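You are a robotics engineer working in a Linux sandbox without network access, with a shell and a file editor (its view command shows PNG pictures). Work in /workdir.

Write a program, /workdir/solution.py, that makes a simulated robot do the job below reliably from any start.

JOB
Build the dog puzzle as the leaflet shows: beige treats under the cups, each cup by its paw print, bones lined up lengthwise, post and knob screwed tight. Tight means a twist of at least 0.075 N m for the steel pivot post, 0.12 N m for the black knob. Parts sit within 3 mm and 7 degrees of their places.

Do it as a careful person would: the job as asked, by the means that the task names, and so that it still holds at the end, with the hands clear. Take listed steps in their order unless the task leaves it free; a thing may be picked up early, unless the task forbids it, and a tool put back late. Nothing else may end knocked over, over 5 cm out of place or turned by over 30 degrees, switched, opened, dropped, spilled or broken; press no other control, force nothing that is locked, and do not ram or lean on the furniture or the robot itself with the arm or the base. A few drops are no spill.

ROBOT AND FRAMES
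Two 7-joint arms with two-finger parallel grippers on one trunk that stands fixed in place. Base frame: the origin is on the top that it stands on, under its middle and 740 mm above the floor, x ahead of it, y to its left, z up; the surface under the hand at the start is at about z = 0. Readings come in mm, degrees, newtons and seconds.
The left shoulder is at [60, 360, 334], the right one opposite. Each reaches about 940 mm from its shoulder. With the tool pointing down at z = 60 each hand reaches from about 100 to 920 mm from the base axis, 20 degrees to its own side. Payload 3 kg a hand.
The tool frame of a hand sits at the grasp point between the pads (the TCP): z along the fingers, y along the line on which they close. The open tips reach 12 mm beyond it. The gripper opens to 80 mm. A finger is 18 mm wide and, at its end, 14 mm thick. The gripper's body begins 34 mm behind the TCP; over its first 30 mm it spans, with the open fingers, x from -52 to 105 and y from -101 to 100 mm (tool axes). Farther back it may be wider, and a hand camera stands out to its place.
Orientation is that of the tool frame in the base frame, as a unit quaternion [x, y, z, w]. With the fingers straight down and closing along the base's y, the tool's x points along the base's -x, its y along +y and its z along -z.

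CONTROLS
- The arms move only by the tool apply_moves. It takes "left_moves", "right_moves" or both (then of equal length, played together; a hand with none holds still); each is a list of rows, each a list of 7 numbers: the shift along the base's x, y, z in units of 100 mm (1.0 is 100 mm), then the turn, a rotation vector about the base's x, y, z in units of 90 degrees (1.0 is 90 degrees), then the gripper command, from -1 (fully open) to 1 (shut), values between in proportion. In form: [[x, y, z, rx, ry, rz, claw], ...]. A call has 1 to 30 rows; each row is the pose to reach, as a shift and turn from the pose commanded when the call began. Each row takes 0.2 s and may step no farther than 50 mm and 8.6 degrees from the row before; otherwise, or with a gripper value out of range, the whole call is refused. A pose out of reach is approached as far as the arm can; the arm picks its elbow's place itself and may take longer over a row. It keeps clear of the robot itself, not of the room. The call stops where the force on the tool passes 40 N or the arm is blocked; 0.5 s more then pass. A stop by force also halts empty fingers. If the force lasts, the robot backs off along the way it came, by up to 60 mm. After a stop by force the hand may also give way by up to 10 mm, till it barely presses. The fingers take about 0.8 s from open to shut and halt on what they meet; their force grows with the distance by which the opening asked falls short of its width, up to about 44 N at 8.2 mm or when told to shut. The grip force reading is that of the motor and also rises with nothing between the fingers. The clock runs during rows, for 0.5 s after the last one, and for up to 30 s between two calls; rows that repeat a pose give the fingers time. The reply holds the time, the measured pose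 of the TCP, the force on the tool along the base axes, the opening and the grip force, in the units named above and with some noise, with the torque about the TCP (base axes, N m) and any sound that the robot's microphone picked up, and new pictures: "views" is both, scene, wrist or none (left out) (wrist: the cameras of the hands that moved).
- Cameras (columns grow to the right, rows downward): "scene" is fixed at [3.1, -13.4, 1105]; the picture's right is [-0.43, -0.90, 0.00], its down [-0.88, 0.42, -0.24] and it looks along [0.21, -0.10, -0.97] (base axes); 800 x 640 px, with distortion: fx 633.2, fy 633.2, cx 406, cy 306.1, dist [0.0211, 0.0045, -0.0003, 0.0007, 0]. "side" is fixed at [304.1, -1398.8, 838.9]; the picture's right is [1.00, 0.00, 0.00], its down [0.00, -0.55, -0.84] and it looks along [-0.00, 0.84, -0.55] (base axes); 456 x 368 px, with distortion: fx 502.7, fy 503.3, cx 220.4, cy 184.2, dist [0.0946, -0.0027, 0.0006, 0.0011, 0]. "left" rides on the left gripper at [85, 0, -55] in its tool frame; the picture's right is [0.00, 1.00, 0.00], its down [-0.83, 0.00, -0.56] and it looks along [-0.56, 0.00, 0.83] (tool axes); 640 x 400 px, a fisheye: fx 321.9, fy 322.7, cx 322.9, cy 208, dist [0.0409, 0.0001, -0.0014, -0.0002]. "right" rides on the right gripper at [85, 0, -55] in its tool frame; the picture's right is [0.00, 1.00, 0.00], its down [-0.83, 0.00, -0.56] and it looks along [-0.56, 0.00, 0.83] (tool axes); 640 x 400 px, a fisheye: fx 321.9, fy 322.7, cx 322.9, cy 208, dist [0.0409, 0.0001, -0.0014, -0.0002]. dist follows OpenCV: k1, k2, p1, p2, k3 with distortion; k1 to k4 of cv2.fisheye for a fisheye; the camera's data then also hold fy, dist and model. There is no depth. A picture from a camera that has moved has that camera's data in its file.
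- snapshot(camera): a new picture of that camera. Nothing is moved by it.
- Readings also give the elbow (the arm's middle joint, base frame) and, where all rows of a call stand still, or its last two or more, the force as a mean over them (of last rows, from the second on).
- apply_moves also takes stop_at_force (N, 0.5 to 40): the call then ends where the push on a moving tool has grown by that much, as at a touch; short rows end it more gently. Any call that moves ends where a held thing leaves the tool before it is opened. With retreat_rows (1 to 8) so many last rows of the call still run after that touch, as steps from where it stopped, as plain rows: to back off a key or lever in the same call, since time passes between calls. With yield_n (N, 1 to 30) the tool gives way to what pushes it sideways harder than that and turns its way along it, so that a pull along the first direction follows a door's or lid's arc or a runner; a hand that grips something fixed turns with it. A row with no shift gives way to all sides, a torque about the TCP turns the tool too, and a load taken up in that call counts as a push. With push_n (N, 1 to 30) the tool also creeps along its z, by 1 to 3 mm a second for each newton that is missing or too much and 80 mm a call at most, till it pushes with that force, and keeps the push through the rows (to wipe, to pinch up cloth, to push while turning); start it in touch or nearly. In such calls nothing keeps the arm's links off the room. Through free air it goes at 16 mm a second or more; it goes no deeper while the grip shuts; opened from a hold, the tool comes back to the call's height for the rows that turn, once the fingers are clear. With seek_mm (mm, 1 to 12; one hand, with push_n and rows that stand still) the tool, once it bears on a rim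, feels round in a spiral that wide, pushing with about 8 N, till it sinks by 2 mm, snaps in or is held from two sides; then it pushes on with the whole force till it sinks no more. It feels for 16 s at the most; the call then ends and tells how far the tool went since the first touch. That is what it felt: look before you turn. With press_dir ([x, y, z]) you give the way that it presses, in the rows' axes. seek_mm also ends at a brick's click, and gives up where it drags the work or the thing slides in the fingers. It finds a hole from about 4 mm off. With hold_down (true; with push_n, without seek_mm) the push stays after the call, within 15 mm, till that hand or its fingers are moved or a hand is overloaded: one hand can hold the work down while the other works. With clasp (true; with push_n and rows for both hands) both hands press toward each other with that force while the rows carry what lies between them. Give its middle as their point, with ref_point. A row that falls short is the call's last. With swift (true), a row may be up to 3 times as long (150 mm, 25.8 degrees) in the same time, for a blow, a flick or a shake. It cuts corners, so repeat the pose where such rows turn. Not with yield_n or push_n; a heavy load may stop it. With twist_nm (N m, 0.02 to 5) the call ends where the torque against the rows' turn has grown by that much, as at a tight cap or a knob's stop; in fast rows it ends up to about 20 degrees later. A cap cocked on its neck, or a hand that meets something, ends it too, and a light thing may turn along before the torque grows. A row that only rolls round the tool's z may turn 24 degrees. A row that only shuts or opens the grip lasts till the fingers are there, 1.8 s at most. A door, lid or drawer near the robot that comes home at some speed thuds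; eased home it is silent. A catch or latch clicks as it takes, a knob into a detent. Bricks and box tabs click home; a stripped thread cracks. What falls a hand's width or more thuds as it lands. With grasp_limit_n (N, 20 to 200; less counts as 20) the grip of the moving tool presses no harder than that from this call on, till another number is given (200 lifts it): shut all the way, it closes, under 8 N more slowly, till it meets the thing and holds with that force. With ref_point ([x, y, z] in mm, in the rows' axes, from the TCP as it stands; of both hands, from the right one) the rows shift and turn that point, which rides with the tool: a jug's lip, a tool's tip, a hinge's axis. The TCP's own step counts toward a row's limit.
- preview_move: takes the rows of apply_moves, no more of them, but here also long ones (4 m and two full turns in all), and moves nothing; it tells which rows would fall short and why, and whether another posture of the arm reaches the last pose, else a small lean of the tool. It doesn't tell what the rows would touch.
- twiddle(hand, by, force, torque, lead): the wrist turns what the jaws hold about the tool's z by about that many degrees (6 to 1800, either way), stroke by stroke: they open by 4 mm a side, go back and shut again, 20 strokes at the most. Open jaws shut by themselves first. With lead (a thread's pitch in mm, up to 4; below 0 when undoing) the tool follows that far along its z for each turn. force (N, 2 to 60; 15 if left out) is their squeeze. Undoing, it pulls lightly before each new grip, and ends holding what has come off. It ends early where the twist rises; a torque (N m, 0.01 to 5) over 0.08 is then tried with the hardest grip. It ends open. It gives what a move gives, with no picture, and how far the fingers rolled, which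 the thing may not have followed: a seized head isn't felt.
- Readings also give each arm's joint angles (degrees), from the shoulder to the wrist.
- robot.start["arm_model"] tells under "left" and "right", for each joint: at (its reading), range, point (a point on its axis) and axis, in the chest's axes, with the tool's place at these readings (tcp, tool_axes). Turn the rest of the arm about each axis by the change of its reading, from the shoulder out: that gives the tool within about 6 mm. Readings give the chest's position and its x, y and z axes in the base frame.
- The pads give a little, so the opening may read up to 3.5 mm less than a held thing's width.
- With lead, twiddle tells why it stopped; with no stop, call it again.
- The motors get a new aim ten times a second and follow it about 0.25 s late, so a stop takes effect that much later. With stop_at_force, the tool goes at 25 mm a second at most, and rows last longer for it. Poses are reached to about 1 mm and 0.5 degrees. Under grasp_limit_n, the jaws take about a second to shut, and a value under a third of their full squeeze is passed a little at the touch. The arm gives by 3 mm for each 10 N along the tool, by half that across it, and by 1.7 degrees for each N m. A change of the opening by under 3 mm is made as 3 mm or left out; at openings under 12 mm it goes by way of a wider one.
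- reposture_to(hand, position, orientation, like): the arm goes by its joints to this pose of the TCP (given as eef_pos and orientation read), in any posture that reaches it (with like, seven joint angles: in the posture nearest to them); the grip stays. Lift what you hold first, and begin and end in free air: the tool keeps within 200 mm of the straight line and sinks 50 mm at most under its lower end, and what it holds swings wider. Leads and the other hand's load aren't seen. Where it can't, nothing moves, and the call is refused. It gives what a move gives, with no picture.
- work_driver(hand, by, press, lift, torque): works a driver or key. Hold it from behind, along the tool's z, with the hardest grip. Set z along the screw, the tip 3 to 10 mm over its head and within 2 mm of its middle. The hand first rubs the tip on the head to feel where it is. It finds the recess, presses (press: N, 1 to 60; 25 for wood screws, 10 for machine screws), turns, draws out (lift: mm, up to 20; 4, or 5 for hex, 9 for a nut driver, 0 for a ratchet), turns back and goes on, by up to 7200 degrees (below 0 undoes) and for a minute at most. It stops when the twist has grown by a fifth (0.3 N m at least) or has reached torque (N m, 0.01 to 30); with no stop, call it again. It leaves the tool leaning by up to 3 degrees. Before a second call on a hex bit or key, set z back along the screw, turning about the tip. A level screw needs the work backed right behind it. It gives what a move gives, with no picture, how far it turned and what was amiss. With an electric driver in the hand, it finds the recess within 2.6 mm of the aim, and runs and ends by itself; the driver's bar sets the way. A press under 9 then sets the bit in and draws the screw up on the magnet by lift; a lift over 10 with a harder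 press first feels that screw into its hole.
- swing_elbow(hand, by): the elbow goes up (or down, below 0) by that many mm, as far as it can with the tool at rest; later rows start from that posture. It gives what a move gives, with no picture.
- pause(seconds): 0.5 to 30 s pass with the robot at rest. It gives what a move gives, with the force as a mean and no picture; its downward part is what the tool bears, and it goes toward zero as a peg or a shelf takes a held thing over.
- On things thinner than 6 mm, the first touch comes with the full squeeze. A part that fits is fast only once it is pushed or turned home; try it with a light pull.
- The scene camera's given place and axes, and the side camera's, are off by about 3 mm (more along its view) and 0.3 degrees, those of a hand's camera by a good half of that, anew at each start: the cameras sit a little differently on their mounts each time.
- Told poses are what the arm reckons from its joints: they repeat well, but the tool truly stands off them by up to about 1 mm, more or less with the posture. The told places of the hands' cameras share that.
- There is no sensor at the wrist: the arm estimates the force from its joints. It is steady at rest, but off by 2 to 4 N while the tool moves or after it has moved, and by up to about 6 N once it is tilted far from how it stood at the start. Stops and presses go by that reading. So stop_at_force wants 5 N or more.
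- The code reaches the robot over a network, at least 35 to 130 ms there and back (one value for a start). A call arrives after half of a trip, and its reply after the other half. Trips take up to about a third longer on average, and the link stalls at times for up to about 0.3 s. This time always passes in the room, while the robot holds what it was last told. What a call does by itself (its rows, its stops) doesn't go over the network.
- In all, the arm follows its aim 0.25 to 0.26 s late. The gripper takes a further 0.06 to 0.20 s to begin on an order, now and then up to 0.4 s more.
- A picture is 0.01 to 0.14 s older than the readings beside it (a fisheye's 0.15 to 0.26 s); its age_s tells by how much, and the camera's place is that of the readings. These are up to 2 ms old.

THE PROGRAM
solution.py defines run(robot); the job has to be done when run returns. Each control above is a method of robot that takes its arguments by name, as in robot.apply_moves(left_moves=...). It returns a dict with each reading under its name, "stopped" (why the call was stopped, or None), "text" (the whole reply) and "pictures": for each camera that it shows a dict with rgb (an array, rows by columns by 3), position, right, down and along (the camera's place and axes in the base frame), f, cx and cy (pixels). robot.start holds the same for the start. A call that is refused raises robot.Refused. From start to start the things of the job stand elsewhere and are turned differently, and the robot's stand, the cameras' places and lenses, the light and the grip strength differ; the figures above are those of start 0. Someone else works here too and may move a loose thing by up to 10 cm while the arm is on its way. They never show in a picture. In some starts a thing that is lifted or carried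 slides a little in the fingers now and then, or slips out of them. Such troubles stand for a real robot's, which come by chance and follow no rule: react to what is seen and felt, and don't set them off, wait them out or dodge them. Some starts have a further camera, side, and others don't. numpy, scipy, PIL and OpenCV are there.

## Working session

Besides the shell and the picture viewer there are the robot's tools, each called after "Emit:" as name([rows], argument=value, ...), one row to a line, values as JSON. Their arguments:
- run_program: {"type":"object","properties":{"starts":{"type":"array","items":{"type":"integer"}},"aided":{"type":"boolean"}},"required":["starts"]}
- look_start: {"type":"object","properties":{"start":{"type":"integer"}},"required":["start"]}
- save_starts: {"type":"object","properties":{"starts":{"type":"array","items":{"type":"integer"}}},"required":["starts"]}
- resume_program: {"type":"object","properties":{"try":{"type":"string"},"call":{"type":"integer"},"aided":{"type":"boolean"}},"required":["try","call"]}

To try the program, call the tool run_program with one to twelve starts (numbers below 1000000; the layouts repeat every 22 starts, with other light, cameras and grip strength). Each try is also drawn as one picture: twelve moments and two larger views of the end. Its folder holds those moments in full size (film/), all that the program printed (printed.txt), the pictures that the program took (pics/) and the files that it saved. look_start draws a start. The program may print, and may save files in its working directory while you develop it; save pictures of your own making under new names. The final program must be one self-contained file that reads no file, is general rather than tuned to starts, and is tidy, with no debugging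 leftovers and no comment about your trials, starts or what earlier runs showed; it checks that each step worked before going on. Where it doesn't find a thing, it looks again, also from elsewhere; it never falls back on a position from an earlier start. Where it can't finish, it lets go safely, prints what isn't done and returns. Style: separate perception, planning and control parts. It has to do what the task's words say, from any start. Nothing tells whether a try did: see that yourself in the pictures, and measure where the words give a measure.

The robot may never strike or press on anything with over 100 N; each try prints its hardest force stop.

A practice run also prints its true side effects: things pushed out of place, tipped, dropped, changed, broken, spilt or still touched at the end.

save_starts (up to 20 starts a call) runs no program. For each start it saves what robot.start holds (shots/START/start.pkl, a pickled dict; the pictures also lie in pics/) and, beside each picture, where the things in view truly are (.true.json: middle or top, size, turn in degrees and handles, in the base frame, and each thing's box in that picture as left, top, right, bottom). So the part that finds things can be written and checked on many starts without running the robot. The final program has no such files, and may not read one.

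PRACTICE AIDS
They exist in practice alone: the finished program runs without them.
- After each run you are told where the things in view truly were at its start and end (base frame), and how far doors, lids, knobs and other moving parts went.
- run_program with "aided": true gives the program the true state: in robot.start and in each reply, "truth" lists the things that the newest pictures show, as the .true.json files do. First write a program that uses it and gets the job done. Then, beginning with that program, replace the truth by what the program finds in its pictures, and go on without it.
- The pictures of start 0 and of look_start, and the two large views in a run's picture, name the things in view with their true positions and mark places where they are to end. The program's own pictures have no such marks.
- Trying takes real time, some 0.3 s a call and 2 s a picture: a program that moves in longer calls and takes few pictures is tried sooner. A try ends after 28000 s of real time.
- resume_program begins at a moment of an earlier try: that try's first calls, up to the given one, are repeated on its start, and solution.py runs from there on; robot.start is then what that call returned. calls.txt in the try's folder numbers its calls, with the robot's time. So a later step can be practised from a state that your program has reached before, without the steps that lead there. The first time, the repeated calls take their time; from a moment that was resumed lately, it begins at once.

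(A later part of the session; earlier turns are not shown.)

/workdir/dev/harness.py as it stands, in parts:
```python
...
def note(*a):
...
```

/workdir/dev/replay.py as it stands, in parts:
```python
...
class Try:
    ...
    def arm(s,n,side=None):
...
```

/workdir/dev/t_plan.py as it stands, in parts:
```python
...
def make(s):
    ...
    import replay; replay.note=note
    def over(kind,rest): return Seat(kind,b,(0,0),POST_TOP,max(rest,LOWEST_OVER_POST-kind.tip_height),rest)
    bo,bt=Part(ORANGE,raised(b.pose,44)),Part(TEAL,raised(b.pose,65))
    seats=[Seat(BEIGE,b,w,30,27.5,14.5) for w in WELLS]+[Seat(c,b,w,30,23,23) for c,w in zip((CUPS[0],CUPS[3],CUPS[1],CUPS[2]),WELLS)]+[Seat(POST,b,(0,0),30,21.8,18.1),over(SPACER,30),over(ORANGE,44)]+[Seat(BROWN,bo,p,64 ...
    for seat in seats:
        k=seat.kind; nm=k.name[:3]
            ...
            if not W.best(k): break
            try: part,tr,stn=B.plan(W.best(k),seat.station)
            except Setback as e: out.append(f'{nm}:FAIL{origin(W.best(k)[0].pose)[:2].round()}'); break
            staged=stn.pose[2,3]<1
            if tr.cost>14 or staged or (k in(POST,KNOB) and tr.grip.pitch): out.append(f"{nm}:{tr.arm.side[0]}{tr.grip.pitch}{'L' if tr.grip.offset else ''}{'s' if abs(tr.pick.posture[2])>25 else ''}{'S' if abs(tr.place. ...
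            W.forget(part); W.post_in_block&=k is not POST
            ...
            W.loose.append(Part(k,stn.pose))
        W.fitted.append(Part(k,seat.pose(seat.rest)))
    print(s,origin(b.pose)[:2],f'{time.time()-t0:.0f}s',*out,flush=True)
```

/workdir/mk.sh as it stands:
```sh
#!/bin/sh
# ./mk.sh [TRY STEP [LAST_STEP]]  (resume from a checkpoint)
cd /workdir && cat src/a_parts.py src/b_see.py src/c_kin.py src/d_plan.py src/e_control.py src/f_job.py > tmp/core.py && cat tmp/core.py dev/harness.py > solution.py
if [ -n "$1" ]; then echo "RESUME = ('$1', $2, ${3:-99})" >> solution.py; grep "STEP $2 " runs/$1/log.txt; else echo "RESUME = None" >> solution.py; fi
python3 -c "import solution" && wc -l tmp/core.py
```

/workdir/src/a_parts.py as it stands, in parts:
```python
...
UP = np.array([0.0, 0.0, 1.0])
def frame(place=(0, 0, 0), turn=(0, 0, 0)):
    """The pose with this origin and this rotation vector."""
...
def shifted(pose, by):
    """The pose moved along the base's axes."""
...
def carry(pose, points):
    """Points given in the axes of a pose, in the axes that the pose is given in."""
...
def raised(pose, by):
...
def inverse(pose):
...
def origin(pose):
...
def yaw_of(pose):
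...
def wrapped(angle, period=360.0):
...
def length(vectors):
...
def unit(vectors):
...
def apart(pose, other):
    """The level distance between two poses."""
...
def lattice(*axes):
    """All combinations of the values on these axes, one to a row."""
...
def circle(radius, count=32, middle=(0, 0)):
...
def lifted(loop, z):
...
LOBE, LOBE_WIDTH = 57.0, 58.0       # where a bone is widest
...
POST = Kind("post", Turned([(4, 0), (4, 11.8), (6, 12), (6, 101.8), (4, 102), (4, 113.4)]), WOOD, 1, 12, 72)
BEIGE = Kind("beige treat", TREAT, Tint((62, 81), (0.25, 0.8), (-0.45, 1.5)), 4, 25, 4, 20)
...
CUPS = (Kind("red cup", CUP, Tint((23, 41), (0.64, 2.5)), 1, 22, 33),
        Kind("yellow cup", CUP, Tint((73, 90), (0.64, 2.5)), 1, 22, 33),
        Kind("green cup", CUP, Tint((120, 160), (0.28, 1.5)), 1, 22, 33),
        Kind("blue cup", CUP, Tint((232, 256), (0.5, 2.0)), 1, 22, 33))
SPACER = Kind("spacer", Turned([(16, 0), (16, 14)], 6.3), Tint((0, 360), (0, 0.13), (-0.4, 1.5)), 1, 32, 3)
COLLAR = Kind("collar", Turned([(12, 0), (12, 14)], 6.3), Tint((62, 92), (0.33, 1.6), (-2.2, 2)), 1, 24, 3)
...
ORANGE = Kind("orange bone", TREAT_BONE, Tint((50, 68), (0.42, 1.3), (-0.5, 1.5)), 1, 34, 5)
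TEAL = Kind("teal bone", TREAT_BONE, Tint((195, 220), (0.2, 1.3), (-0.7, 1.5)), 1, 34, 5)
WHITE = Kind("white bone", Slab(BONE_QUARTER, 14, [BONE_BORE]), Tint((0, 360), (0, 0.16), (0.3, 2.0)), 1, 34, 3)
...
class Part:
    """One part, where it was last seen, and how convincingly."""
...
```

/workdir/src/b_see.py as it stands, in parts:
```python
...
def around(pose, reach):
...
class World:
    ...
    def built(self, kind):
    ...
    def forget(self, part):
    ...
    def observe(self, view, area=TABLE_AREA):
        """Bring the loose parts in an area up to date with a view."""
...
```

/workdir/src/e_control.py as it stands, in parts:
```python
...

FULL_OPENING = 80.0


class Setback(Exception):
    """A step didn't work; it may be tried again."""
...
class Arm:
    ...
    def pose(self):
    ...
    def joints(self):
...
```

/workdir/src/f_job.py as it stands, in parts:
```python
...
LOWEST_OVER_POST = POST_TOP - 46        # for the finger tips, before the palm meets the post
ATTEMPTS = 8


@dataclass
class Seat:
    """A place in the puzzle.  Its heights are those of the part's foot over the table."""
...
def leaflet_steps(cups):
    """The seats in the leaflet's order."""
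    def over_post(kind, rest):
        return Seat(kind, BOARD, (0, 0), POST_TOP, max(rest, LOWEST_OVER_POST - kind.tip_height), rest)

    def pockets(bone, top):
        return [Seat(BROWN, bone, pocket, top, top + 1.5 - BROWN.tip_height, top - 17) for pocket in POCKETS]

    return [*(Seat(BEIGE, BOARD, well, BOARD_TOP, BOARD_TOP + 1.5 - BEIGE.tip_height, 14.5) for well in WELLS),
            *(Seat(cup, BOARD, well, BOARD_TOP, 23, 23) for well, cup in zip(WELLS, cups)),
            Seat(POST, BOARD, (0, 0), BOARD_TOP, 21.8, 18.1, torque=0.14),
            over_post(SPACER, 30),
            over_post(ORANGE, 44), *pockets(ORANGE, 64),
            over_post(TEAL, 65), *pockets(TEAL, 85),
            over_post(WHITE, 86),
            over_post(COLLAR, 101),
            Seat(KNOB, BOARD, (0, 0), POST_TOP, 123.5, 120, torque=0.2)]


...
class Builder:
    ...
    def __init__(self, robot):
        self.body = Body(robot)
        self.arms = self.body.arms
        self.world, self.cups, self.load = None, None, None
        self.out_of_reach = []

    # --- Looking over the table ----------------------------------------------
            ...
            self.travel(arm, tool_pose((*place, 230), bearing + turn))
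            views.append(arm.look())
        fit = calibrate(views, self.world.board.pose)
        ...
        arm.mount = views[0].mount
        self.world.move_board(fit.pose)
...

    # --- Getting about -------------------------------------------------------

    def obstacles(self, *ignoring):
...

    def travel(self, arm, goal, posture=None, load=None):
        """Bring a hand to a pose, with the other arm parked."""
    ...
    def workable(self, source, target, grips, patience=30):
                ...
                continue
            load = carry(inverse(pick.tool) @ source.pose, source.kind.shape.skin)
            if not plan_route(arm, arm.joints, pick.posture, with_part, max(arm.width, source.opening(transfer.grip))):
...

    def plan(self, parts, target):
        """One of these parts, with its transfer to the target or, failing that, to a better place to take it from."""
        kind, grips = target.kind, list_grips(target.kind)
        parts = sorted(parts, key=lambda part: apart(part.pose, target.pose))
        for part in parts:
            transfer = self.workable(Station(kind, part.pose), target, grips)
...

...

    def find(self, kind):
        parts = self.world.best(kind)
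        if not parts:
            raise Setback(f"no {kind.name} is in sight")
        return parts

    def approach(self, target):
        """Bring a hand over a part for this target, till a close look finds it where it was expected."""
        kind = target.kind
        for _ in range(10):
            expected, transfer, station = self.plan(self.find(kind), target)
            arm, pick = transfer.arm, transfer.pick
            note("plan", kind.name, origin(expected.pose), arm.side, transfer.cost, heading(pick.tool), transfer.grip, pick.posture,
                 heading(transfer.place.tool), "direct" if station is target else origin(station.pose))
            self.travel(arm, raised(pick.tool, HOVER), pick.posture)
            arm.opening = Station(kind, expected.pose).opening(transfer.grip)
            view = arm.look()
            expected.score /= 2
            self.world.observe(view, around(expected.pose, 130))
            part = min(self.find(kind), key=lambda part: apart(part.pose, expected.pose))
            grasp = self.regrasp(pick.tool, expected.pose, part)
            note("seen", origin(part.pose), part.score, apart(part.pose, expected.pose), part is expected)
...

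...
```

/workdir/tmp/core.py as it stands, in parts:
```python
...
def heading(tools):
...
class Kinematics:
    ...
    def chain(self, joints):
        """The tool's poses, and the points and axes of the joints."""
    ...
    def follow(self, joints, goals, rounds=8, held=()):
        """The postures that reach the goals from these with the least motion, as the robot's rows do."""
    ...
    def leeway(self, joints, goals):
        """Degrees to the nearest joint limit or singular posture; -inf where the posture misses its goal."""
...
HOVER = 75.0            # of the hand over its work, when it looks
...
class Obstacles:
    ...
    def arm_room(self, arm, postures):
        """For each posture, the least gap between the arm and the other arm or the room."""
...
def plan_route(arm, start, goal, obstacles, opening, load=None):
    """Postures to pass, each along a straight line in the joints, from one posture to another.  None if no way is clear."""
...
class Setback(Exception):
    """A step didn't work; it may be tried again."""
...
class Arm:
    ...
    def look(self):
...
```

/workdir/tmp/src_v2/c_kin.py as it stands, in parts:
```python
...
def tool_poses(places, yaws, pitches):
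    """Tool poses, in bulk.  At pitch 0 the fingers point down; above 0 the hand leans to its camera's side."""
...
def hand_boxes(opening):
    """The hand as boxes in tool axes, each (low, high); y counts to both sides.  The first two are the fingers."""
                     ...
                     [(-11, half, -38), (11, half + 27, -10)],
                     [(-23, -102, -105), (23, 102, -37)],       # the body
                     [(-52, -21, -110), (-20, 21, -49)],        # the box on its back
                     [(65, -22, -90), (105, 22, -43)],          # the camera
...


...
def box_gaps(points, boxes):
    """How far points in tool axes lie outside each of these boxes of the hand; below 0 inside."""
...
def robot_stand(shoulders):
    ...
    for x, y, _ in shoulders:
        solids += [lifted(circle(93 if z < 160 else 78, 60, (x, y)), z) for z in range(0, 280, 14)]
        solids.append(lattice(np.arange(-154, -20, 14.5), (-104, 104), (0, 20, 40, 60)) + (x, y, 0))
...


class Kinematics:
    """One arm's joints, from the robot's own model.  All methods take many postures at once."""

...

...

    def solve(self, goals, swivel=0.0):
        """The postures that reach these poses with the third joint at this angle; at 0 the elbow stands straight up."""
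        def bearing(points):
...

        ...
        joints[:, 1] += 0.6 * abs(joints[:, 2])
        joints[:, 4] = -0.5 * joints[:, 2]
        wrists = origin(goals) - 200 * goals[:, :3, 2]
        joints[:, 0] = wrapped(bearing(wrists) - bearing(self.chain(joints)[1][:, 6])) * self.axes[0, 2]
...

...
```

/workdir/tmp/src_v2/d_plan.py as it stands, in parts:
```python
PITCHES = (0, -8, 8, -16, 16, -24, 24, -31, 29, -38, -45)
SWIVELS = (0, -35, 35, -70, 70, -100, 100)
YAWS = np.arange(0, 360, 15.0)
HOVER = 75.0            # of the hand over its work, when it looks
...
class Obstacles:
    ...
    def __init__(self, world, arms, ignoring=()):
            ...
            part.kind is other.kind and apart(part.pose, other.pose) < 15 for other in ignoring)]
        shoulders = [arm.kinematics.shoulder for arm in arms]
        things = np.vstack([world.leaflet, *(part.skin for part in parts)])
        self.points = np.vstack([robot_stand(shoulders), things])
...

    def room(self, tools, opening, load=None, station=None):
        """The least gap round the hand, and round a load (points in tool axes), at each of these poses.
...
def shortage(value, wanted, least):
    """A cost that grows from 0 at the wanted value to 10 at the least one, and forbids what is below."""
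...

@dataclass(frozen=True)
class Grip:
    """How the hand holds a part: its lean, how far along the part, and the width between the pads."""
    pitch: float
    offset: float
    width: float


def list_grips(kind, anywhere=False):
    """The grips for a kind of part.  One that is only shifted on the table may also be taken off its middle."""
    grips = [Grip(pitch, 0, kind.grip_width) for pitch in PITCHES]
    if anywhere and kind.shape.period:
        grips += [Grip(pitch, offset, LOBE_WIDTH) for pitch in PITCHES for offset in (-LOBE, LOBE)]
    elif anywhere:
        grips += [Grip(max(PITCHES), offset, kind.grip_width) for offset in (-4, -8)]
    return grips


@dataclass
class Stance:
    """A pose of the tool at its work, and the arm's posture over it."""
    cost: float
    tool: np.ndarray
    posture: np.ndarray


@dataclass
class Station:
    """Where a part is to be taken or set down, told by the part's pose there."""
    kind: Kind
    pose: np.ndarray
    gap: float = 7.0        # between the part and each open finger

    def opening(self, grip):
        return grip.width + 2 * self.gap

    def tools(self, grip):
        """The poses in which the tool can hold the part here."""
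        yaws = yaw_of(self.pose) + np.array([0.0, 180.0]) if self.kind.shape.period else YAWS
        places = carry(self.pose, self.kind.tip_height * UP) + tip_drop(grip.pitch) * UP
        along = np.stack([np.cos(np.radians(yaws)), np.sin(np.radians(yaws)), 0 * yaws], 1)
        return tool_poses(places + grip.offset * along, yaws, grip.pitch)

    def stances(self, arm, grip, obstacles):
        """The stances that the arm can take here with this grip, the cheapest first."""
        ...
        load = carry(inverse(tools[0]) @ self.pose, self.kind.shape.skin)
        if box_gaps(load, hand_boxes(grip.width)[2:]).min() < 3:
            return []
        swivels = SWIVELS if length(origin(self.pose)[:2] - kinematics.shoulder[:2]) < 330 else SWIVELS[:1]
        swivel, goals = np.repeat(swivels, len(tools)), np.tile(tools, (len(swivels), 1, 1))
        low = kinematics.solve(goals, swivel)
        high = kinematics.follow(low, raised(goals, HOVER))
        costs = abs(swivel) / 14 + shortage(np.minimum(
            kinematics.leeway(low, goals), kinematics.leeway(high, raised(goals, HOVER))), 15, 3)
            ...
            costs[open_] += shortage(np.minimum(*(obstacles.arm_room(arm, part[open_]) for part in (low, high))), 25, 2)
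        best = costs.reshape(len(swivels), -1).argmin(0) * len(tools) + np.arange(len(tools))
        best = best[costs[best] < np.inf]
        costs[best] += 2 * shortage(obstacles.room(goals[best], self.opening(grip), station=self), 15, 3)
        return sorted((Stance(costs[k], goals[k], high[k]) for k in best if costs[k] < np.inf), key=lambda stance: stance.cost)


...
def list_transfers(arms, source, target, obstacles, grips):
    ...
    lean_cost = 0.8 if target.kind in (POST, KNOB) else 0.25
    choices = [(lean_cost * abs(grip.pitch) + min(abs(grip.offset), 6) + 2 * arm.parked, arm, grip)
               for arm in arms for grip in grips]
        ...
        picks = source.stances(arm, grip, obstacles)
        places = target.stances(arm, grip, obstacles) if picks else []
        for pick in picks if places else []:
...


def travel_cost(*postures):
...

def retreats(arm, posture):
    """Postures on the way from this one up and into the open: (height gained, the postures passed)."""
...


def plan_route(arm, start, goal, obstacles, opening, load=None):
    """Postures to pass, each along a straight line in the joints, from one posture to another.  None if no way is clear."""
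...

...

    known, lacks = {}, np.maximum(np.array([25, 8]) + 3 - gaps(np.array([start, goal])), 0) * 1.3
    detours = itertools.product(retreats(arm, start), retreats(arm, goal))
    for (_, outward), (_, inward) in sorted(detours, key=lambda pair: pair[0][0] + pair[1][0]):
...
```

```bash
cd /workdir && python3 - <<'E'
s=open('src/c_kin.py').read()
s=s.replace('''        solids += [lifted(circle(93 if z < 160 else 78, 60, (x, y)), z) for z in range(0, 280, 14)]''',
'''        solids += [lifted(circle(np.interp(z, (25, 40, 145, 170), (80, 102, 102, 80)), 72, (x, y)), z) for z in range(0, 280, 10)]''')
s=s.replace('''                     [(-23, -102, -105), (23, 102, -37)],       # the body
''','''                     [(-23, -70, -105), (23, 70, -37)],         # the body
                     [(-19, -102, -105), (19, 102, -37)],
''')
s=s.replace('''    def solve(self, goals, swivel=0.0):
        """The postures that reach these poses with the third joint at this angle; at 0 the elbow stands straight up."""''',
'''    def solve(self, goals, swivel=0.0, twist=0.0):
        """The postures that reach these poses with the third joint at the swivel angle; at 0 the elbow stands straight up.

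        The twist is about where the forearm's joint is to lie: with the wrist turned over, the hand gets nearer to the base.
        """''')
s=s.replace('''        joints[:, 4] = -0.5 * joints[:, 2]
''','''        joints[:, 4] = twist - 0.5 * joints[:, 2]
        joints[:, [3, 5]] += np.not_equal(twist, 0)[..., None] * (38, -58)
''')
open('src/c_kin.py','w').write(s)
s=open('src/d_plan.py').read()
a=s.index('@dataclass(frozen=True)\nclass Grip'); b=s.index('@dataclass\nclass Stance')
s=s[:a]+'''@dataclass(frozen=True)
class Grip:
    """How the hand takes a part.  The closing fingers bring it to their middle and square it up."""
    width: float            # between the pads
    pitch: float
    offset: float = 0.0     # of the TCP from the part's middle, along the pads
    side: float = 0.0       # and across them
    skew: float = 0.0

    @property
    def closed(self):
        return Grip(self.width, self.pitch, self.offset)

    @property
    def cost(self):
        return min(abs(self.offset), 6) + abs(self.side) / 2 + abs(self.skew) / 2


def list_grips(kind, rough=False):
    """The grips for a kind of part.  Rough ones will do where it is only shifted on the table."""
    width = kind.grip_width
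    grips = [Grip(width, pitch) for pitch in PITCHES]
    if kind.shape.period and rough:
        grips += [Grip(LOBE_WIDTH, pitch, offset) for pitch in PITCHES for offset in (-LOBE, LOBE)]
        grips += [Grip(width, pitch, skew=skew) for pitch in PITCHES for skew in (-22, 22)]
    elif not kind.shape.period and kind is not POST:
        side = (FULL_OPENING - 2 * kind.shape.radius) / 2 - 3.5
        grips += [Grip(width, pitch, offset, way * side) for pitch in (16, 20, 24, 29) for offset in (-4, -9) for way in (-1, 0, 1)]
    return grips


'''+s[b:]
s=s.replace('''        return grip.width + 2 * self.gap
''','''        return FULL_OPENING if grip.side or grip.skew else grip.width + 2 * self.gap
''')
s=s.replace('''        along = np.stack([np.cos(np.radians(yaws)), np.sin(np.radians(yaws)), 0 * yaws], 1)
        return tool_poses(places + grip.offset * along, yaws, grip.pitch)
''','''        aside = np.exp(1j * np.radians(yaws)) * complex(grip.offset, grip.side)
        return tool_poses(places + np.c_[aside.real, aside.imag, 0 * yaws], yaws + grip.skew, grip.pitch)
''')
s=s.replace('''        if box_gaps(load, hand_boxes(grip.width)[2:]).min() < 3:
            return []
        swivels = SWIVELS if length(origin(self.pose)[:2] - kinematics.shoulder[:2]) < 330 else SWIVELS[:1]
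        swivel, goals = np.repeat(swivels, len(tools)), np.tile(tools, (len(swivels), 1, 1))
        low = kinematics.solve(goals, swivel)
''','''        if box_gaps(load, hand_boxes(self.opening(grip))[0 if grip.skew else 2:]).min() < 3:
            return []
        cramps = 2 * obstacles.cramp(self, grip, tools)
        tools, cramps = tools[cramps < np.inf], cramps[cramps < np.inf]
        if not len(tools):
            return []
        near_base = min(length(origin(self.pose)[:2] - shoulder[:2]) for shoulder in obstacles.shoulders) < 330
        branches = BRANCHES if near_base else BRANCHES[:1]
        (swivel, twist), goals = np.repeat(branches, len(tools), 0).T, np.tile(tools, (len(branches), 1, 1))
        low = kinematics.solve(goals, swivel, twist)
''')
s=s.replace('''        costs = abs(swivel) / 14 + shortage(''','''        costs = np.tile(cramps, len(branches)) + abs(swivel) / 14 + abs(low[:, 4]) // 110 * 8 + shortage(''')
s=s.replace('''        best = costs.reshape(len(swivels), -1).argmin(0) * len(tools) + np.arange(len(tools))
        best = best[costs[best] < np.inf]
        costs[best] += 2 * shortage(obstacles.room(goals[best], self.opening(grip), station=self), 15, 3)
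''','''        best = costs.reshape(len(branches), -1).argmin(0) * len(tools) + np.arange(len(tools))
''')
s=s.replace("2 * obstacles.cramp(self, grip, tools)","2 * shortage(obstacles.room(tools, self.opening(grip), station=self), 15, 2.5)")
s=s.replace("SWIVELS = (0, -35, 35, -70, 70, -100, 100)","BRANCHES = np.array([(swivel, 0) for swivel in (0, -35, 35, -70, 70)] + [*lattice((0, -30, 30), (-140, 140))])")
s=s.replace("YAWS = np.arange(0, 360, 15.0)","YAWS = np.arange(0, 360, 12.0)\nFULL_OPENING = 80.0")
s=s.replace("        shoulders = [arm.kinematics.shoulder for arm in arms]\n","        self.shoulders = shoulders = [arm.kinematics.shoulder for arm in arms]\n")
s=s.replace("min(abs(grip.offset), 6) + 2 * arm.parked","grip.cost + 2 * arm.parked")
s=s.replace("places = target.stances(arm, grip, obstacles) if picks else []","places = target.stances(arm, grip.closed, obstacles) if picks else []")
open('src/d_plan.py','w').write(s)
s=open('src/e_control.py').read()
s=s.replace("FULL_OPENING = 80.0\n\n\n","\n")
open('src/e_control.py','w').write(s)
s=open('src/f_job.py').read()
s=s.replace("load = carry(inverse(pick.tool) @ source.pose, source.kind.shape.skin)","load = carry(inverse(place.tool) @ target.pose, source.kind.shape.skin)")
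s=s.replace("over_post(SPACER, 30),","over_post(SPACER, 30.5),").replace("over_post(ORANGE, 44), *pockets(ORANGE, 64)","over_post(ORANGE, 45), *pockets(ORANGE, 65)").replace("over_post(TEAL, 65), *pockets(TEAL, 85)","over_post(TEAL, 66), *pockets(TEAL, 86)").replace("over_post(WHITE, 86)","over_post(WHITE, 87.5)").replace("over_post(COLLAR, 101)","over_post(COLLAR, 102)").replace("POST_TOP, 123.5, 120,","POST_TOP, 125.5, 119,").replace("top - 17) for pocket","top - 16) for pocket")
open('src/f_job.py','w').write(s)
s=open('dev/t_plan.py').read()
a=s.index("    def over(kind,rest)"); b=s.index("    for seat in seats:")
s=s[:a]+"    seats=leaflet_steps((CUPS[0],CUPS[3],CUPS[1],CUPS[2]))\n"+s[b:]
s=s.replace("B.plan(W.best(k),seat.station)","B.plan(W.best(k),Station(k,seat.pose(seat.release,W.built(seat.base).pose),4.0))").replace("seat.pose(seat.rest)))","seat.pose(seat.rest,W.built(seat.base).pose)))")
s=s.replace("{'L' if tr.grip.offset else ''}","{'o%d'%tr.grip.offset if tr.grip.offset else ''}{'W' if tr.grip.side else ''}{'K' if tr.grip.skew else ''}{'F' if abs(tr.pick.posture[4])>110 else ''}")
open('dev/t_plan.py','w').write(s)
E
./mk.sh && (python3 dev/t_plan.py 4 9 12 18 20 & python3 dev/t_plan.py 1 11 19 21 6; wait)
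```

```text
1669 tmp/core.py
1 [ 279. -220.] 37s ora:FAIL[ 150. -521.] whi:r-24c17 kno:l8c29
4 [257. 181.] 73s bei:r24o-9Wc37 bei:l16o-4Fsc33->[395. -19.] blu:l-38c14 gre:l-45c20 bro:l-45c17
11 [ 298. -208.] 37s bei:r24sc18 ora:r-8o57Fsc33->[ 495. -183.] kno:r-16c20
19 [ 286. -190.] 27s ora:FAIL[ 200. -478.] col:unseen kno:r-16c20
21 [ 303. -211.] 30s ora:r8o-57Fsc24->[295.  39.] tea:r-38c16 kno:r-16c19
9 [284. 186.] 70s bei:l8Fsc16 bei:FAIL[165. 387.] gre:l-45c18 ora:l-16c16 bro:l-45c17
6 [ 285. -228.] 24s ora:r-45o57c25->[ 470. -103.] tea:r-38c16 whi:r-31c21 col:unseen
12 [305. 190.] 61s bei:r-24c14 bei:l8Fsc17 bei:FAIL[177. 327.] red:l-45c14 col:unseen
18 [277.  81.] 30s bei:l16Fsc31 col:unseen
20 [323. -21.] 24s bei:r24o-9sc19 ora:l0o57sc13->[495.  29.]
```

```bash
cd /workdir && cat > /tmp/d3.py <<'E'
import sys; sys.path.insert(0,'dev')
from t_plan import *
rng=np.random.default_rng(0)
def best_ik(arm,tool,ob,n=60):
    K=arm.kinematics; q=rng.uniform(K.low,K.high,(n,7)); G=np.tile(tool,(n,1,1))
    q=K.follow(q,G,30); mid=(K.low+K.high)/2; q=mid+wrapped(q-mid)
    lw=K.leeway(q,G); ok=lw>-8
    if not ok.any(): return None
    q=q[ok]; hi=K.follow(q,raised(G[ok],HOVER)); lh=K.leeway(hi,raised(G[ok],HOVER)); lw=lw[ok]; ar=ob.arm_room(arm,q)
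    k=np.argmax(np.minimum(np.minimum(lw,lh),ar))
    return (round(lw[k],1),round(lh[k],1),round(ar[k]),q[k].round())
for s in map(int,sys.argv[1:]):
    kind,at={1:(ORANGE,(150,-521)),19:(ORANGE,(200,-478)),12:(BEIGE,(177,327)),9:(BEIGE,(165,387)),4:(BEIGE,(188,377)),18:(BEIGE,(100,360))}[s]
    B=make(s); W=B.world; part=min(W.best(kind),key=lambda p:length(origin(p.pose)[:2]-at))
    W.loose=[p for p in W.loose if p is part or p.kind is not kind]
    st=Station(kind,part.pose); ob=B.obstacles(part); res=[]; best=(-99,)
    for g in list_grips(kind,True):
        T=st.tools(g); R=ob.room(T,st.opening(g),station=st)
        for t,room in zip(T,R):
            best=max(best,(round(float(room),1),g.pitch,g.offset,g.side,round(heading(t))))
            if room<0: continue
            for arm in B.arms:
                r=best_ik(arm,t,ob)
                if r: res.append((min(*r[:3],room),arm.side,g.pitch,g.offset,g.side,g.skew,round(heading(t)),round(float(room),1),r))
    res.sort(key=lambda r:-r[0]); print('==',s,origin(part.pose),'board',origin(W.board.pose),yaw_of(W.board.pose),'best room',best)
    for r in res[:5]: print('  ',r[1:])
E
(python3 /tmp/d3.py 1 12 4 > /tmp/o1 & python3 /tmp/d3.py 19 9 18 > /tmp/o2; wait; cat /tmp/o1 /tmp/o2) | sed 's/np.float64//g; s/array//g'
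```

```text
== 1 [ 150. -521.    0.] board [ 279. -220.    0.] -95.0 best room (7.8, -45, 0.0, 0.0, -127)
   ('right', -45, 0.0, 0.0, 22, -127, 7.8, ((12.3), (8.2), 46, ([ 13.,  77., -67., 162.,  91., 112., -22.])))
   ('right', -45, 57.0, 0.0, 0.0, -149, 5.6, ((12.3), (7.4), 46, ([-11.,  63., -67., 162.,  88., 100., -19.])))
   ('right', -38, 0.0, 0.0, 22, -127, 5.3, ((7.5), (4.5), 61, ([-152.,  -91.,  113.,  167.,  103.,  123.,  -15.])))
   ('right', -45, 57.0, 0.0, 0.0, 31, 2.9, ((10.6), (6.7), 46, ([-119.,   83.,   67.,  163.,  -98.,  120.,   16.])))
   ('right', -45, 0.0, 0.0, -22, 9, 2.8, ((9.7), (7.6), 46, ([-140.,   89.,   67.,  163.,  -99.,  126.,   19.])))
== 12 [177. 327.   0.] board [305. 190.   0.] -89.99999999999999 best room (0.6, 16, -9, (-24.0), 132)
   ('left', 16, -9, (-24.0), 0.0, 132, 0.6, ((14.1), (4.9), 68, ([ 28.,  26.,   6., 160., 147., -12.,  18.])))
   ('right', 16, -9, (-24.0), 0.0, 132, 0.6, ((41.3), (38.2), 49, ([ 55.,  55.,  25.,  92., -12.,  28., -53.])))
== 4 [188. 377.   0.] board [257. 181.   0.] 89.00000000000001 best room (7.5, 24, -9, (24.0), -168)
   ('right', 24, -9, (24.0), 0.0, -168, 7.5, ((26.5), (30.6), 32, ([  58.,   69.,   28.,   60.,   -6.,   66., -118.])))
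   ('right', 24, -4, (24.0), 0.0, -168, 5.8, ((27.7), (31.8), 28, ([  58.,   69.,   28.,   62.,   -6.,   65., -118.])))
   ('right', 29, -4, (24.0), 0.0, -168, 5.6, ((22.4), (27.2), 44, ([  56.,   73.,   31.,   56.,   -5.,   70., -119.])))
   ('right', 29, -9, (24.0), 0.0, -168, 5.6, ((20.7), (25.7), 41, ([  63.,   71.,   18.,   55.,    8.,   71., -124.])))
   ('right', 20, -9, (24.0), 0.0, -168, 4.9, ((29.9), (33.7), 27, ([  55.,   69.,   32.,   64.,  -15.,   63., -113.])))
== 19 [ 200. -478.    0.] board [ 286. -190.    0.] -95.0 best room (7.7, -45, 57.0, 0.0, -129)
   ('right', -45, 57.0, 0.0, 0.0, -129, 7.7, ((11.9), (7.0), 46, ([ 10.,  65., -67., 162.,  89., 102., -19.])))
   ('right', -45, 0.0, 0.0, 22, -107, 6.0, ((11.9), (7.7), 46, ([ 33.,  75., -67., 162.,  91., 111., -22.])))
   ('right', -45, 0.0, 0.0, -22, 29, 4.5, ((10.2), (7.6), 46, ([  61.,  -89., -113.,  163.,  -98.,  125.,   20.])))
   ('right', -38, 0.0, 0.0, 22, -107, 4.1, ((7.5), (3.8), 61, ([ 44.,  81., -68., 166.,  98., 112., -17.])))
   ('right', -38, 57.0, 0.0, 0.0, -129, 4.5, ((1.5), (1.9), 37, ([163.,  83.,  55., 166., -83.,  73.,  89.])))
== 9 [165. 387.   0.] board [284. 186.   0.] 96.00000000000001 best room (-0.2, 29, -9, (-24.0), 168)
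== 18 [200. 409.   0.] board [277.  81.   0.] -78.0 best room (12.5, 16, -4, (-24.0), -168)
   ('right', 20, -4, (24.0), 0.0, -168, 8.3, ((8.5), (15.5), 17, ([  65.,   77.,   22.,   43.,   -4.,   72., -118.])))
   ('right', 16, -4, (24.0), 0.0, -168, 8.2, ((14.1), (19.6), 15, ([-123.,  -79., -139.,   48.,  -29.,   70., -109.])))
   ('right', 20, -4, (24.0), 0.0, 180, 6.7, ((21.2), (26.1), 25, ([  54.,   76.,   39.,   55.,  -21.,   63., -100.])))
   ('right', 24, -9, (24.0), 0.0, 156, 6.6, ((29.4), (37.4), 34, ([ 50.,  70.,  37.,  71., -15.,  45., -80.])))
   ('right', 16, -4, (24.0), 0.0, 180, 5.8, ((21.5), (27.4), 21, ([-129.,  -78., -134.,   57.,  -34.,   63.,  -94.])))
```

```bash
cd /workdir && python3 - <<'E'
s=open('src/c_kin.py').read()
a=s.index('    def solve(self'); b=s.index('        wrists = origin(goals)')
s=s[:a]+'''    def solve(self, goals, like=ELBOW_UP):
        """The postures that reach these poses with the elbow and the wrist lying as in the given ones."""
        def bearing(points):
            return np.degrees(np.arctan2(*(points - self.shoulder)[:, 1::-1].T))

        joints = np.zeros((len(goals), 7)) + like
'''+s[b:]
s=s.replace('''class Kinematics:''','''ELBOW_UP = (0, 10, 0, 120, 0, 50, 0)
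CRAMPED = np.array([(0, 31, 35, 120, -17, 50, 0), (0, 52, 70, 120, -35, 50, 0),         # the elbow swung aside
                    (0, 75, 67, 162, -90, 110, 0),                                      # and folded
                    (0, 25, 20, 158, 140, -10, 0), (0, 25, -20, 158, 140, -10, 0)])     # the wrist turned over
BRANCHES = np.vstack([ELBOW_UP, CRAMPED, CRAMPED * (1, 1, -1, 1, -1, 1, 1)])


class Kinematics:''')
open('src/c_kin.py','w').write(s)
s=open('src/d_plan.py').read()
import re
s=re.sub(r"BRANCHES = np.array.*\n","",s)
s=s.replace('''        (swivel, twist), goals = np.repeat(branches, len(tools), 0).T, np.tile(tools, (len(branches), 1, 1))
        low = kinematics.solve(goals, swivel, twist)
''','''        goals = np.tile(tools, (len(branches), 1, 1))
        low = kinematics.solve(goals, np.repeat(branches, len(tools), 0))
''').replace("abs(swivel) / 14 + abs(low[:, 4]) // 110 * 8","abs(low[:, 2]) / 14 + abs(low[:, 4]) // 110 * 12")
s=s.replace("for pitch in (16, 20, 24, 29) for offset in (-4, -9) for way in (-1, 0, 1)]","for pitch in (13, 20, 25, 29) for offset, way in ((-6, 0), (-9, -1), (-9, 1))]")
s=s.replace("if self.kind.shape.period else YAWS\n","if self.kind.shape.period else np.arange(0, 360, 5 if grip.side else 15)\n").replace("YAWS = np.arange(0, 360, 12.0)\n","")
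open('src/d_plan.py','w').write(s)
E
./mk.sh && (python3 dev/t_plan.py 4 9 12 18 20 & python3 dev/t_plan.py 1 11 19 21 6; wait)
```

```text
1667 tmp/core.py
1 [ 279. -220.] 53s ora:r-45o57sc52->[ 470. -170.] whi:r-24c17 kno:l8c29
4 [257. 181.] 56s bei:r25o-9Wc36 bei:l13o-6Fsc40->[395. -19.] blu:l-38c14 gre:l-45c22 bro:l-45c18
11 [ 298. -208.] 31s bei:r24c17 ora:l-31o57sc39->[ 495. -183.] kno:r-16c20
9 [284. 186.] 56s bei:l8Fsc14 bei:FAIL[165. 387.] gre:l-45c17 ora:l-16c16 bro:l-45c16
19 [ 286. -190.] 52s ora:FAIL[ 200. -478.] col:unseen kno:r-16c20
12 [305. 190.] 50s bei:l-38c22 bei:FAIL[177. 327.] red:l-45c14 col:unseen
21 [ 303. -211.] 33s ora:r0KFsc56->[295.  39.] tea:r-38c16 kno:r-16c19
18 [277.  81.] 26s bei:r13o-9Wsc33 col:unseen
6 [ 285. -228.] 20s ora:r-45o57c25->[ 470. -103.] tea:r-38c16 whi:r-31c21 col:unseen
20 [323. -21.] 20s bei:r25o-6sc21 ora:l0o57sc13->[495.  29.]
```

```bash
cd /workdir && cat > /tmp/d4.py <<'E'
import sys; sys.path.insert(0,'dev')
from t_plan import *
s=int(sys.argv[1]); B=make(s); W=B.world; part=W.best(ORANGE)[0]
for seat in leaflet_steps(CUPS)[:10]:
    k=seat.kind
    if W.best(k): W.forget(W.best(k)[0])
    W.post_in_block&=k is not POST
    W.fitted.append(Part(k,seat.pose(seat.rest,W.board.pose)))
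st=Station(ORANGE,part.pose); ob=B.obstacles(part)
for arm in B.arms:
    for g in list_grips(ORANGE,True):
        for x in st.stances(arm,g,ob):
            r=plan_route(arm,arm.joints,x.posture,B.obstacles(),st.opening(g))
            print(arm.side,g,round(x.cost),heading(x.tool).round(),x.posture.round(),'route',r and len(r))
seat=leaflet_steps(CUPS)[10]
t=time.time()
try: print(B.plan([part],Station(ORANGE,seat.pose(seat.release,W.board.pose),4.0))[1].grip)
except Setback as e: print(e)
print(time.time()-t)
E
python3 /tmp/d4.py 19 | cut -c1-200 | awk '!s[$0]++' | head -30
```

```text
right Grip(width=58.0, pitch=-45, offset=57.0, side=0.0, skew=0.0) 16 -129.0 [ 21.  60. -87. 167.  75. 104. -13.] route 1
no way on right -129.0 Grip(width=58.0, pitch=-45, offset=57.0, side=0.0, skew=0.0) -90.0
no way on right -129.0 Grip(width=58.0, pitch=-45, offset=57.0, side=0.0, skew=0.0) 90.0
no way on right -129.0 Grip(width=58.0, pitch=-45, offset=57.0, side=0.0, skew=0.0) 45.0
no way on right -129.0 Grip(width=58.0, pitch=-45, offset=57.0, side=0.0, skew=0.0) -0.0
no way on right -129.0 Grip(width=58.0, pitch=-45, offset=57.0, side=0.0, skew=0.0) -45.0
no way on right -129.0 Grip(width=58.0, pitch=-45, offset=57.0, side=0.0, skew=0.0) 135.0
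no way on right -129.0 Grip(width=58.0, pitch=-45, offset=57.0, side=0.0, skew=0.0) 180.0
no way on right -129.0 Grip(width=58.0, pitch=-45, offset=57.0, side=0.0, skew=0.0) -135.0
no arm can take the orange bone where it lies
30.490484952926636
```

```bash
cd /workdir && python3 - <<'E'
s=open('src/d_plan.py').read()
a=s.index('def retreats'); b=s.index('def plan_route')
s=s[:a]+'''def retreats(arm, posture, shoulders):
    """Postures on the way from this one up and into the open: (the distance gone, the postures passed)."""
    kinematics = arm.kinematics
    tool = kinematics.chain(posture[None])[0][0]
    from_base = min(((origin(tool) - shoulder) * (1, 1, 0) for shoulder in shoulders), key=length)
    to_middle = np.array([380, np.clip(tool[1, 3], -150, 150), tool[2, 3]]) - origin(tool)
    way_out = unit(from_base if length(from_base) < 280 else to_middle)
    yield 0, []
    for rise, pull in ((50, 0), (40, 70), (110, 0), (100, 130), (60, 200), (200, 100)):
        goal = shifted(tool, rise * UP + pull * way_out)[None]
        via = kinematics.follow(posture[None], goal, 12)
        if kinematics.leeway(via, goal)[0] > 1:
            yield rise + pull, [via[0]]


'''+s[b:]
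s=s.replace("itertools.product(retreats(arm, start), retreats(arm, goal))","itertools.product(*(retreats(arm, end, obstacles.shoulders) for end in (start, goal)))")
open('src/d_plan.py','w').write(s)
s=open('src/f_job.py').read()
s=s.replace('''        parts = sorted(parts, key=lambda part: apart(part.pose, target.pose))
''','''        parts = sorted(parts, key=lambda part: (-min(230, *(apart(part.pose, frame(arm.kinematics.shoulder)) for arm in self.arms)),
                                                apart(part.pose, target.pose)))
''')
open('src/f_job.py','w').write(s)
E
./mk.sh && (python3 dev/t_plan.py 4 12 19 & python3 dev/t_plan.py 1 11 21 6; wait)
```

```text
1670 tmp/core.py
1 [ 279. -220.] 37s ora:r-45o57sc52->[ 495. -120.] whi:r-24c17 kno:l8c29
4 [257. 181.] 49s bei:l13o-9WFsSc60 bei:r25o-9Wc36 blu:l-38c14 gre:l-45c22 bro:l-45c18
11 [ 298. -208.] 34s bei:r24c17 ora:r0o57Fsc43->[ 495. -183.] kno:r-16c20
12 [305. 190.] 44s bei:l-38c22 bei:FAIL[177. 327.] red:l-45c14 col:unseen
21 [ 303. -211.] 42s ora:r0KFsc56->[295.  39.] tea:r-38c16 kno:r-16c19
19 [ 286. -190.] 28s ora:r-45o57sc56->[ 470. -115.] col:unseen kno:r-16c20
6 [ 285. -228.] 23s ora:r-45o57c25->[ 470. -103.] tea:r-38c16 whi:r-31c21 col:unseen
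```

```bash
cd /workdir && python3 - <<'E'
s=open('src/d_plan.py').read()
s+='''def lookouts(arms, spot, height, obstacles):
    """The arms and stances for looking down at a spot on the table from this height, the handiest first."""
    found = []
    for arm, (aside, pitch) in itertools.product(arms, ((0, -15), (110, 0))):
        yaws = np.arange(0, 360, 30.0)
        tools = tool_poses(lifted(spot + circle(aside, len(yaws)), height), yaws, pitch)
        postures = arm.kinematics.solve(tools)
        costs = (shortage(arm.kinematics.leeway(postures, tools), 20, 8) + shortage(obstacles.arm_room(arm, postures), 40, 12)
                 + shortage(obstacles.room(tools, FULL_OPENING), 50, 25) + aside / 30 + 4 * arm.parked)
        found += [(arm, Stance(cost + travel_cost(arm.joints, posture), tool, posture))
                  for cost, tool, posture in zip(costs, tools, postures) if cost < np.inf]
    return sorted(found, key=lambda pair: pair[1].cost)


'''
open('src/d_plan.py','w').write(s)
s=open('src/f_job.py').read()
s=s.replace('''    def find(self, kind):
        parts = self.world.best(kind)
        if not parts:
            raise Setback(f"no {kind.name} is in sight")
        return parts
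''','''    def find(self, kind):
        """The loose parts of a kind.  If none is known, the table is searched, from where the hand is outward."""
        if not self.world.best(kind):
            hand = min((arm.pose for arm in self.arms), key=lambda pose: pose[2, 3])
            spots = lattice((170, 400, 600), self.world.board.pose[1, 3] + np.arange(-500, 501, 250))
            self.searches += 1
            spots = spots + circle(50, 3)[self.searches % 3]
            for spot in [origin(hand)[:2], *sorted(spots, key=lambda spot: length(spot - origin(hand)[:2]))]:
                for view in self.look_at(spot, 240):
                    self.world.observe(view, around(frame((*spot, 0)), 300))
                note("search", kind.name, spot, [origin(p.pose) for p in self.world.best(kind)])
                if self.world.best(kind):
                    break
            else:
                raise Setback(f"no {kind.name} is in sight")
        return self.world.best(kind)
''')
s=s.replace('''    # --- Getting about''','''    def look_at(self, spot, height):
        """A view of a spot on the table in a list, which is empty if no arm can get over it."""
        for arm, stance in lookouts(self.arms, spot, height, self.obstacles())[:4]:
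            if plan_route(arm, arm.joints, stance.posture, self.obstacles(), arm.width):
                self.travel(arm, stance.tool, stance.posture)
                return [arm.look()]
        return []

    # --- Getting about''')
s=s.replace("        self.out_of_reach = []\n","        self.out_of_reach, self.searches = [], 0\n")
s=s.replace('''            part = min(self.find(kind), key=lambda part: apart(part.pose, expected.pose))
''','''            part = min(self.world.best(kind), key=lambda part: apart(part.pose, expected.pose), default=None)
            if part is None:
                continue
''')
s=s.replace("ATTEMPTS = 8","ATTEMPTS = 3")
open('src/f_job.py','w').write(s)
E
./mk.sh; cat > dev/sum.py <<'E'
"""Short summary of tries: odd lines of the log only."""
import sys,glob,re,os
for R in sys.argv[1:]:
  for d in sorted(glob.glob(f'/workdir/runs/{R}*')):
    if not os.path.exists(d+'/log.txt'): print('==',d,'no log'); continue
    L=open(d+'/log.txt').read().split('\n'); print('==',os.path.basename(d)); step=''; out=[]
    for l in L:
        w=l.split(); num=lambda t:[float(x) for x in re.findall(r'-?\d+\.\d+',t)]
        if len(w)<3 or not l.startswith('#'): continue
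        k=w[2]; v=num(l); odd=False
        if k=='STEP': step=l.split('STEP')[1]; continue
        if k=='calib': odd=len(v)>6 and v[6]<.9
        elif k=='plan': odd=v[3]>25 or 'direct' not in l; l=re.sub(r'Grip\(width=[^,]*, ','(',l).replace('offset','o').replace('pitch','p').replace('side','s').replace('skew','k')
        elif k=='seen': odd=v[3]<.4 or v[4]>5 or 'True' in l
        elif k=='bottom': odd=v[3]<.55
        elif k=='held': odd=max(map(abs,v[:3]))>2.2 or max(map(abs,v[3:6]))>2 or v[6]<.35
        elif k=='base': odd=max(map(abs,v[:3]))>1.8 or abs(v[3])>1 or v[4]<.7
        elif k=='lower': odd=abs(v[0])>2.5
        elif k=='rest': odd=max(map(abs,v[:2]))>2.6 or abs(v[2])>2.8 or abs(v[3])>2 or v[4]<.55
        elif k=='post': odd=v[3]>2.5 or v[-1]<.55
        elif k=='grip': odd=False
        elif k=='twiddle': odd=w[3]=='True'; l=' '.join(w[:5])+' '+str(v[1:4])
        elif k=='no': odd=False
        else: odd=True
        if odd: out.append(f'{step[:12]:12}|'+l[:170])
    print('\n'.join(out[:int(os.environ.get('N',30))]+(['...']+out[-2:] if len(out)>int(os.environ.get('N',30)) else [])))
E
python3 dev/sum.py 017 018 | head -20
```

```text
1705 tmp/core.py
== 017_start10
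 8 post     |#159 t342 twiddle True 350.00 [305.0, -10.2, 102.0]
 8 post     |#162 t345 rest post [-0.9 -1.4 -4.8] -0.00 0.65 1.00
 18 knob    |#313 t593 seen [639.2 -194.4 0.0] 0.34 167.05 False
 18 knob    |#313 t593 PRINT no arm can take the knob where it lies
 18 knob    |#317 t602 seen [639.2 -194.4 0.0] 0.34 166.90 False
 18 knob    |#317 t602 PRINT no arm can take the knob where it lies
 18 knob    |#321 t611 seen [639.2 -194.4 0.0] 0.34 166.72 False
 18 knob    |#321 t611 PRINT no arm can take the knob where it lies
 18 knob    |#325 t620 seen [639.2 -194.4 0.0] 0.34 166.78 False
 18 knob    |#325 t620 PRINT no arm can take the knob where it lies
 18 knob    |#329 t628 seen [639.2 -194.4 0.0] 0.34 166.97 False
 18 knob    |#329 t628 PRINT no arm can take the knob where it lies
 18 knob    |#333 t638 seen [639.2 -194.4 0.0] 0.34 167.08 False
 18 knob    |#333 t638 PRINT no arm can take the knob where it lies
 18 knob    |#337 t646 seen [639.2 -194.4 0.0] 0.34 166.73 False
 18 knob    |#337 t646 PRINT no arm can take the knob where it lies
 18 knob    |#341 t655 seen [639.2 -194.4 0.0] 0.34 166.82 False
 18 knob    |#341 t655 PRINT no arm can take the knob where it lies
 18 knob    |#343 t660 CRASH Traceback (most recent call last):
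```

Emit:
run_program(starts=[4], aided=true)

```text
start 4: the program ran to its end; ended at 163 s after 68 calls; force stops 0; side effects: puzzle treat is still touched; picture: runs/022_start4/film.png
truly, at the start (base frame, mm): puzzle board middle [257.0, 181.0, 15.0], turned 89.0 degrees; beige dog treat middle [188.0, 377.0, 8.0], turned 138.0 degrees; red hiding cup middle [318.0, 570.0, 26.0], turned -77.0 degrees; beige dog treat middle [149.0, 477.0, 8.0], turned -141.0 degrees; blue hiding cup middle [132.0, 587.0, 26.0], turned 16.0 degrees; beige dog treat middle [241.0, 419.0, 8.0], turned -47.0 degrees; yellow hiding cup middle [425.0, 359.0, 26.0], turned -111.0 degrees; beige dog treat middle [283.0, 480.0, 8.0], turned -108.0 degrees; green hiding cup middle [532.0, 568.0, 26.0], turned 165.0 degrees; orange treat bone middle [210.0, -105.0, 11.0], turned 80.0 degrees; brown dog treat middle [357.0, 391.0, 8.0], turned -80.0 degrees; brown dog treat middle [356.0, 439.0, 8.0], turned 144.0 degrees; teal treat bone middle [304.0, -137.0, 11.0], turned -98.0 degrees; brown dog treat middle [516.0, 343.0, 8.0], turned 75.0 degrees; brown dog treat middle [452.0, 542.0, 8.0], turned -93.0 degrees; white cover bone middle [434.0, -200.0, 8.0], turned -31.0 degrees
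truly, at the end (base frame, mm): puzzle board middle [257.0, 181.0, 15.0], turned 89.0 degrees; beige dog treat middle [188.0, 377.0, 8.0], turned 138.0 degrees; red hiding cup middle [343.0, 522.0, 26.0], turned -77.0 degrees; beige dog treat middle [170.0, 465.0, 120.0], turned -144.0 degrees; blue hiding cup middle [132.0, 587.0, 26.0], turned 16.0 degrees; beige dog treat middle [213.0, 59.0, 22.0], turned 28.0 degrees; yellow hiding cup middle [425.0, 359.0, 26.0], turned -111.0 degrees; beige dog treat middle [297.0, 58.0, 22.0], turned -131.0 degrees; green hiding cup middle [532.0, 568.0, 26.0], turned 165.0 degrees; orange treat bone middle [210.0, -105.0, 11.0], turned 80.0 degrees; brown dog treat middle [357.0, 391.0, 8.0], turned -80.0 degrees; brown dog treat middle [356.0, 439.0, 8.0], turned 144.0 degrees; teal treat bone middle [304.0, -137.0, 11.0], turned -98.0 degrees; brown dog treat middle [516.0, 343.0, 8.0], turned 75.0 degrees; brown dog treat middle [452.0, 542.0, 8.0], turned -93.0 degrees; white cover bone middle [434.0, -200.0, 8.0], turned -31.0 degrees
reposture_to was refused: it found no way there; nothing moved
CRASH )
  File "solution.py", line 1693, in fit
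    self.recover(setback)
    ~~~~~~~~~~~~^^^^^^^^^
  File "solution.py", line 1676, in recover
    view = arm.go(raised(arm.aim, np.clip(200 - arm.aim[2, 3], 0, 120)), step=20, look=True)
  File "solution.py", line 1240, in go
    raise Setback(f"the {self.side} arm was stopped: {stopped}")
<run_path>.Setback: the left arm was stopped: the arm fell short
```

```bash
cd /workdir && python3 dev/sum.py 022
```

```text
== 022_start4
 2 beige tre|#55 t132 plan beige treat [149.0 476.4 0.0] left 59.85 -115.00 (p=13, o=-9, s=np.float64(24.0), k=0.0) [-10.3 11.8 -46.9 160.5 -156.3 -26.3 -15.2] 150.00 direct
 2 beige tre|#67 t162 REFUSED reposture_to it found no way there; nothing moved
 2 beige tre|#67 t162 PRINT reposture_to was refused: it found no way there; nothing moved
 2 beige tre|#68 t163 CRASH Traceback (most recent call last):
 2 beige tre|#68 t163 END real 150.00 cpu 49.28
```

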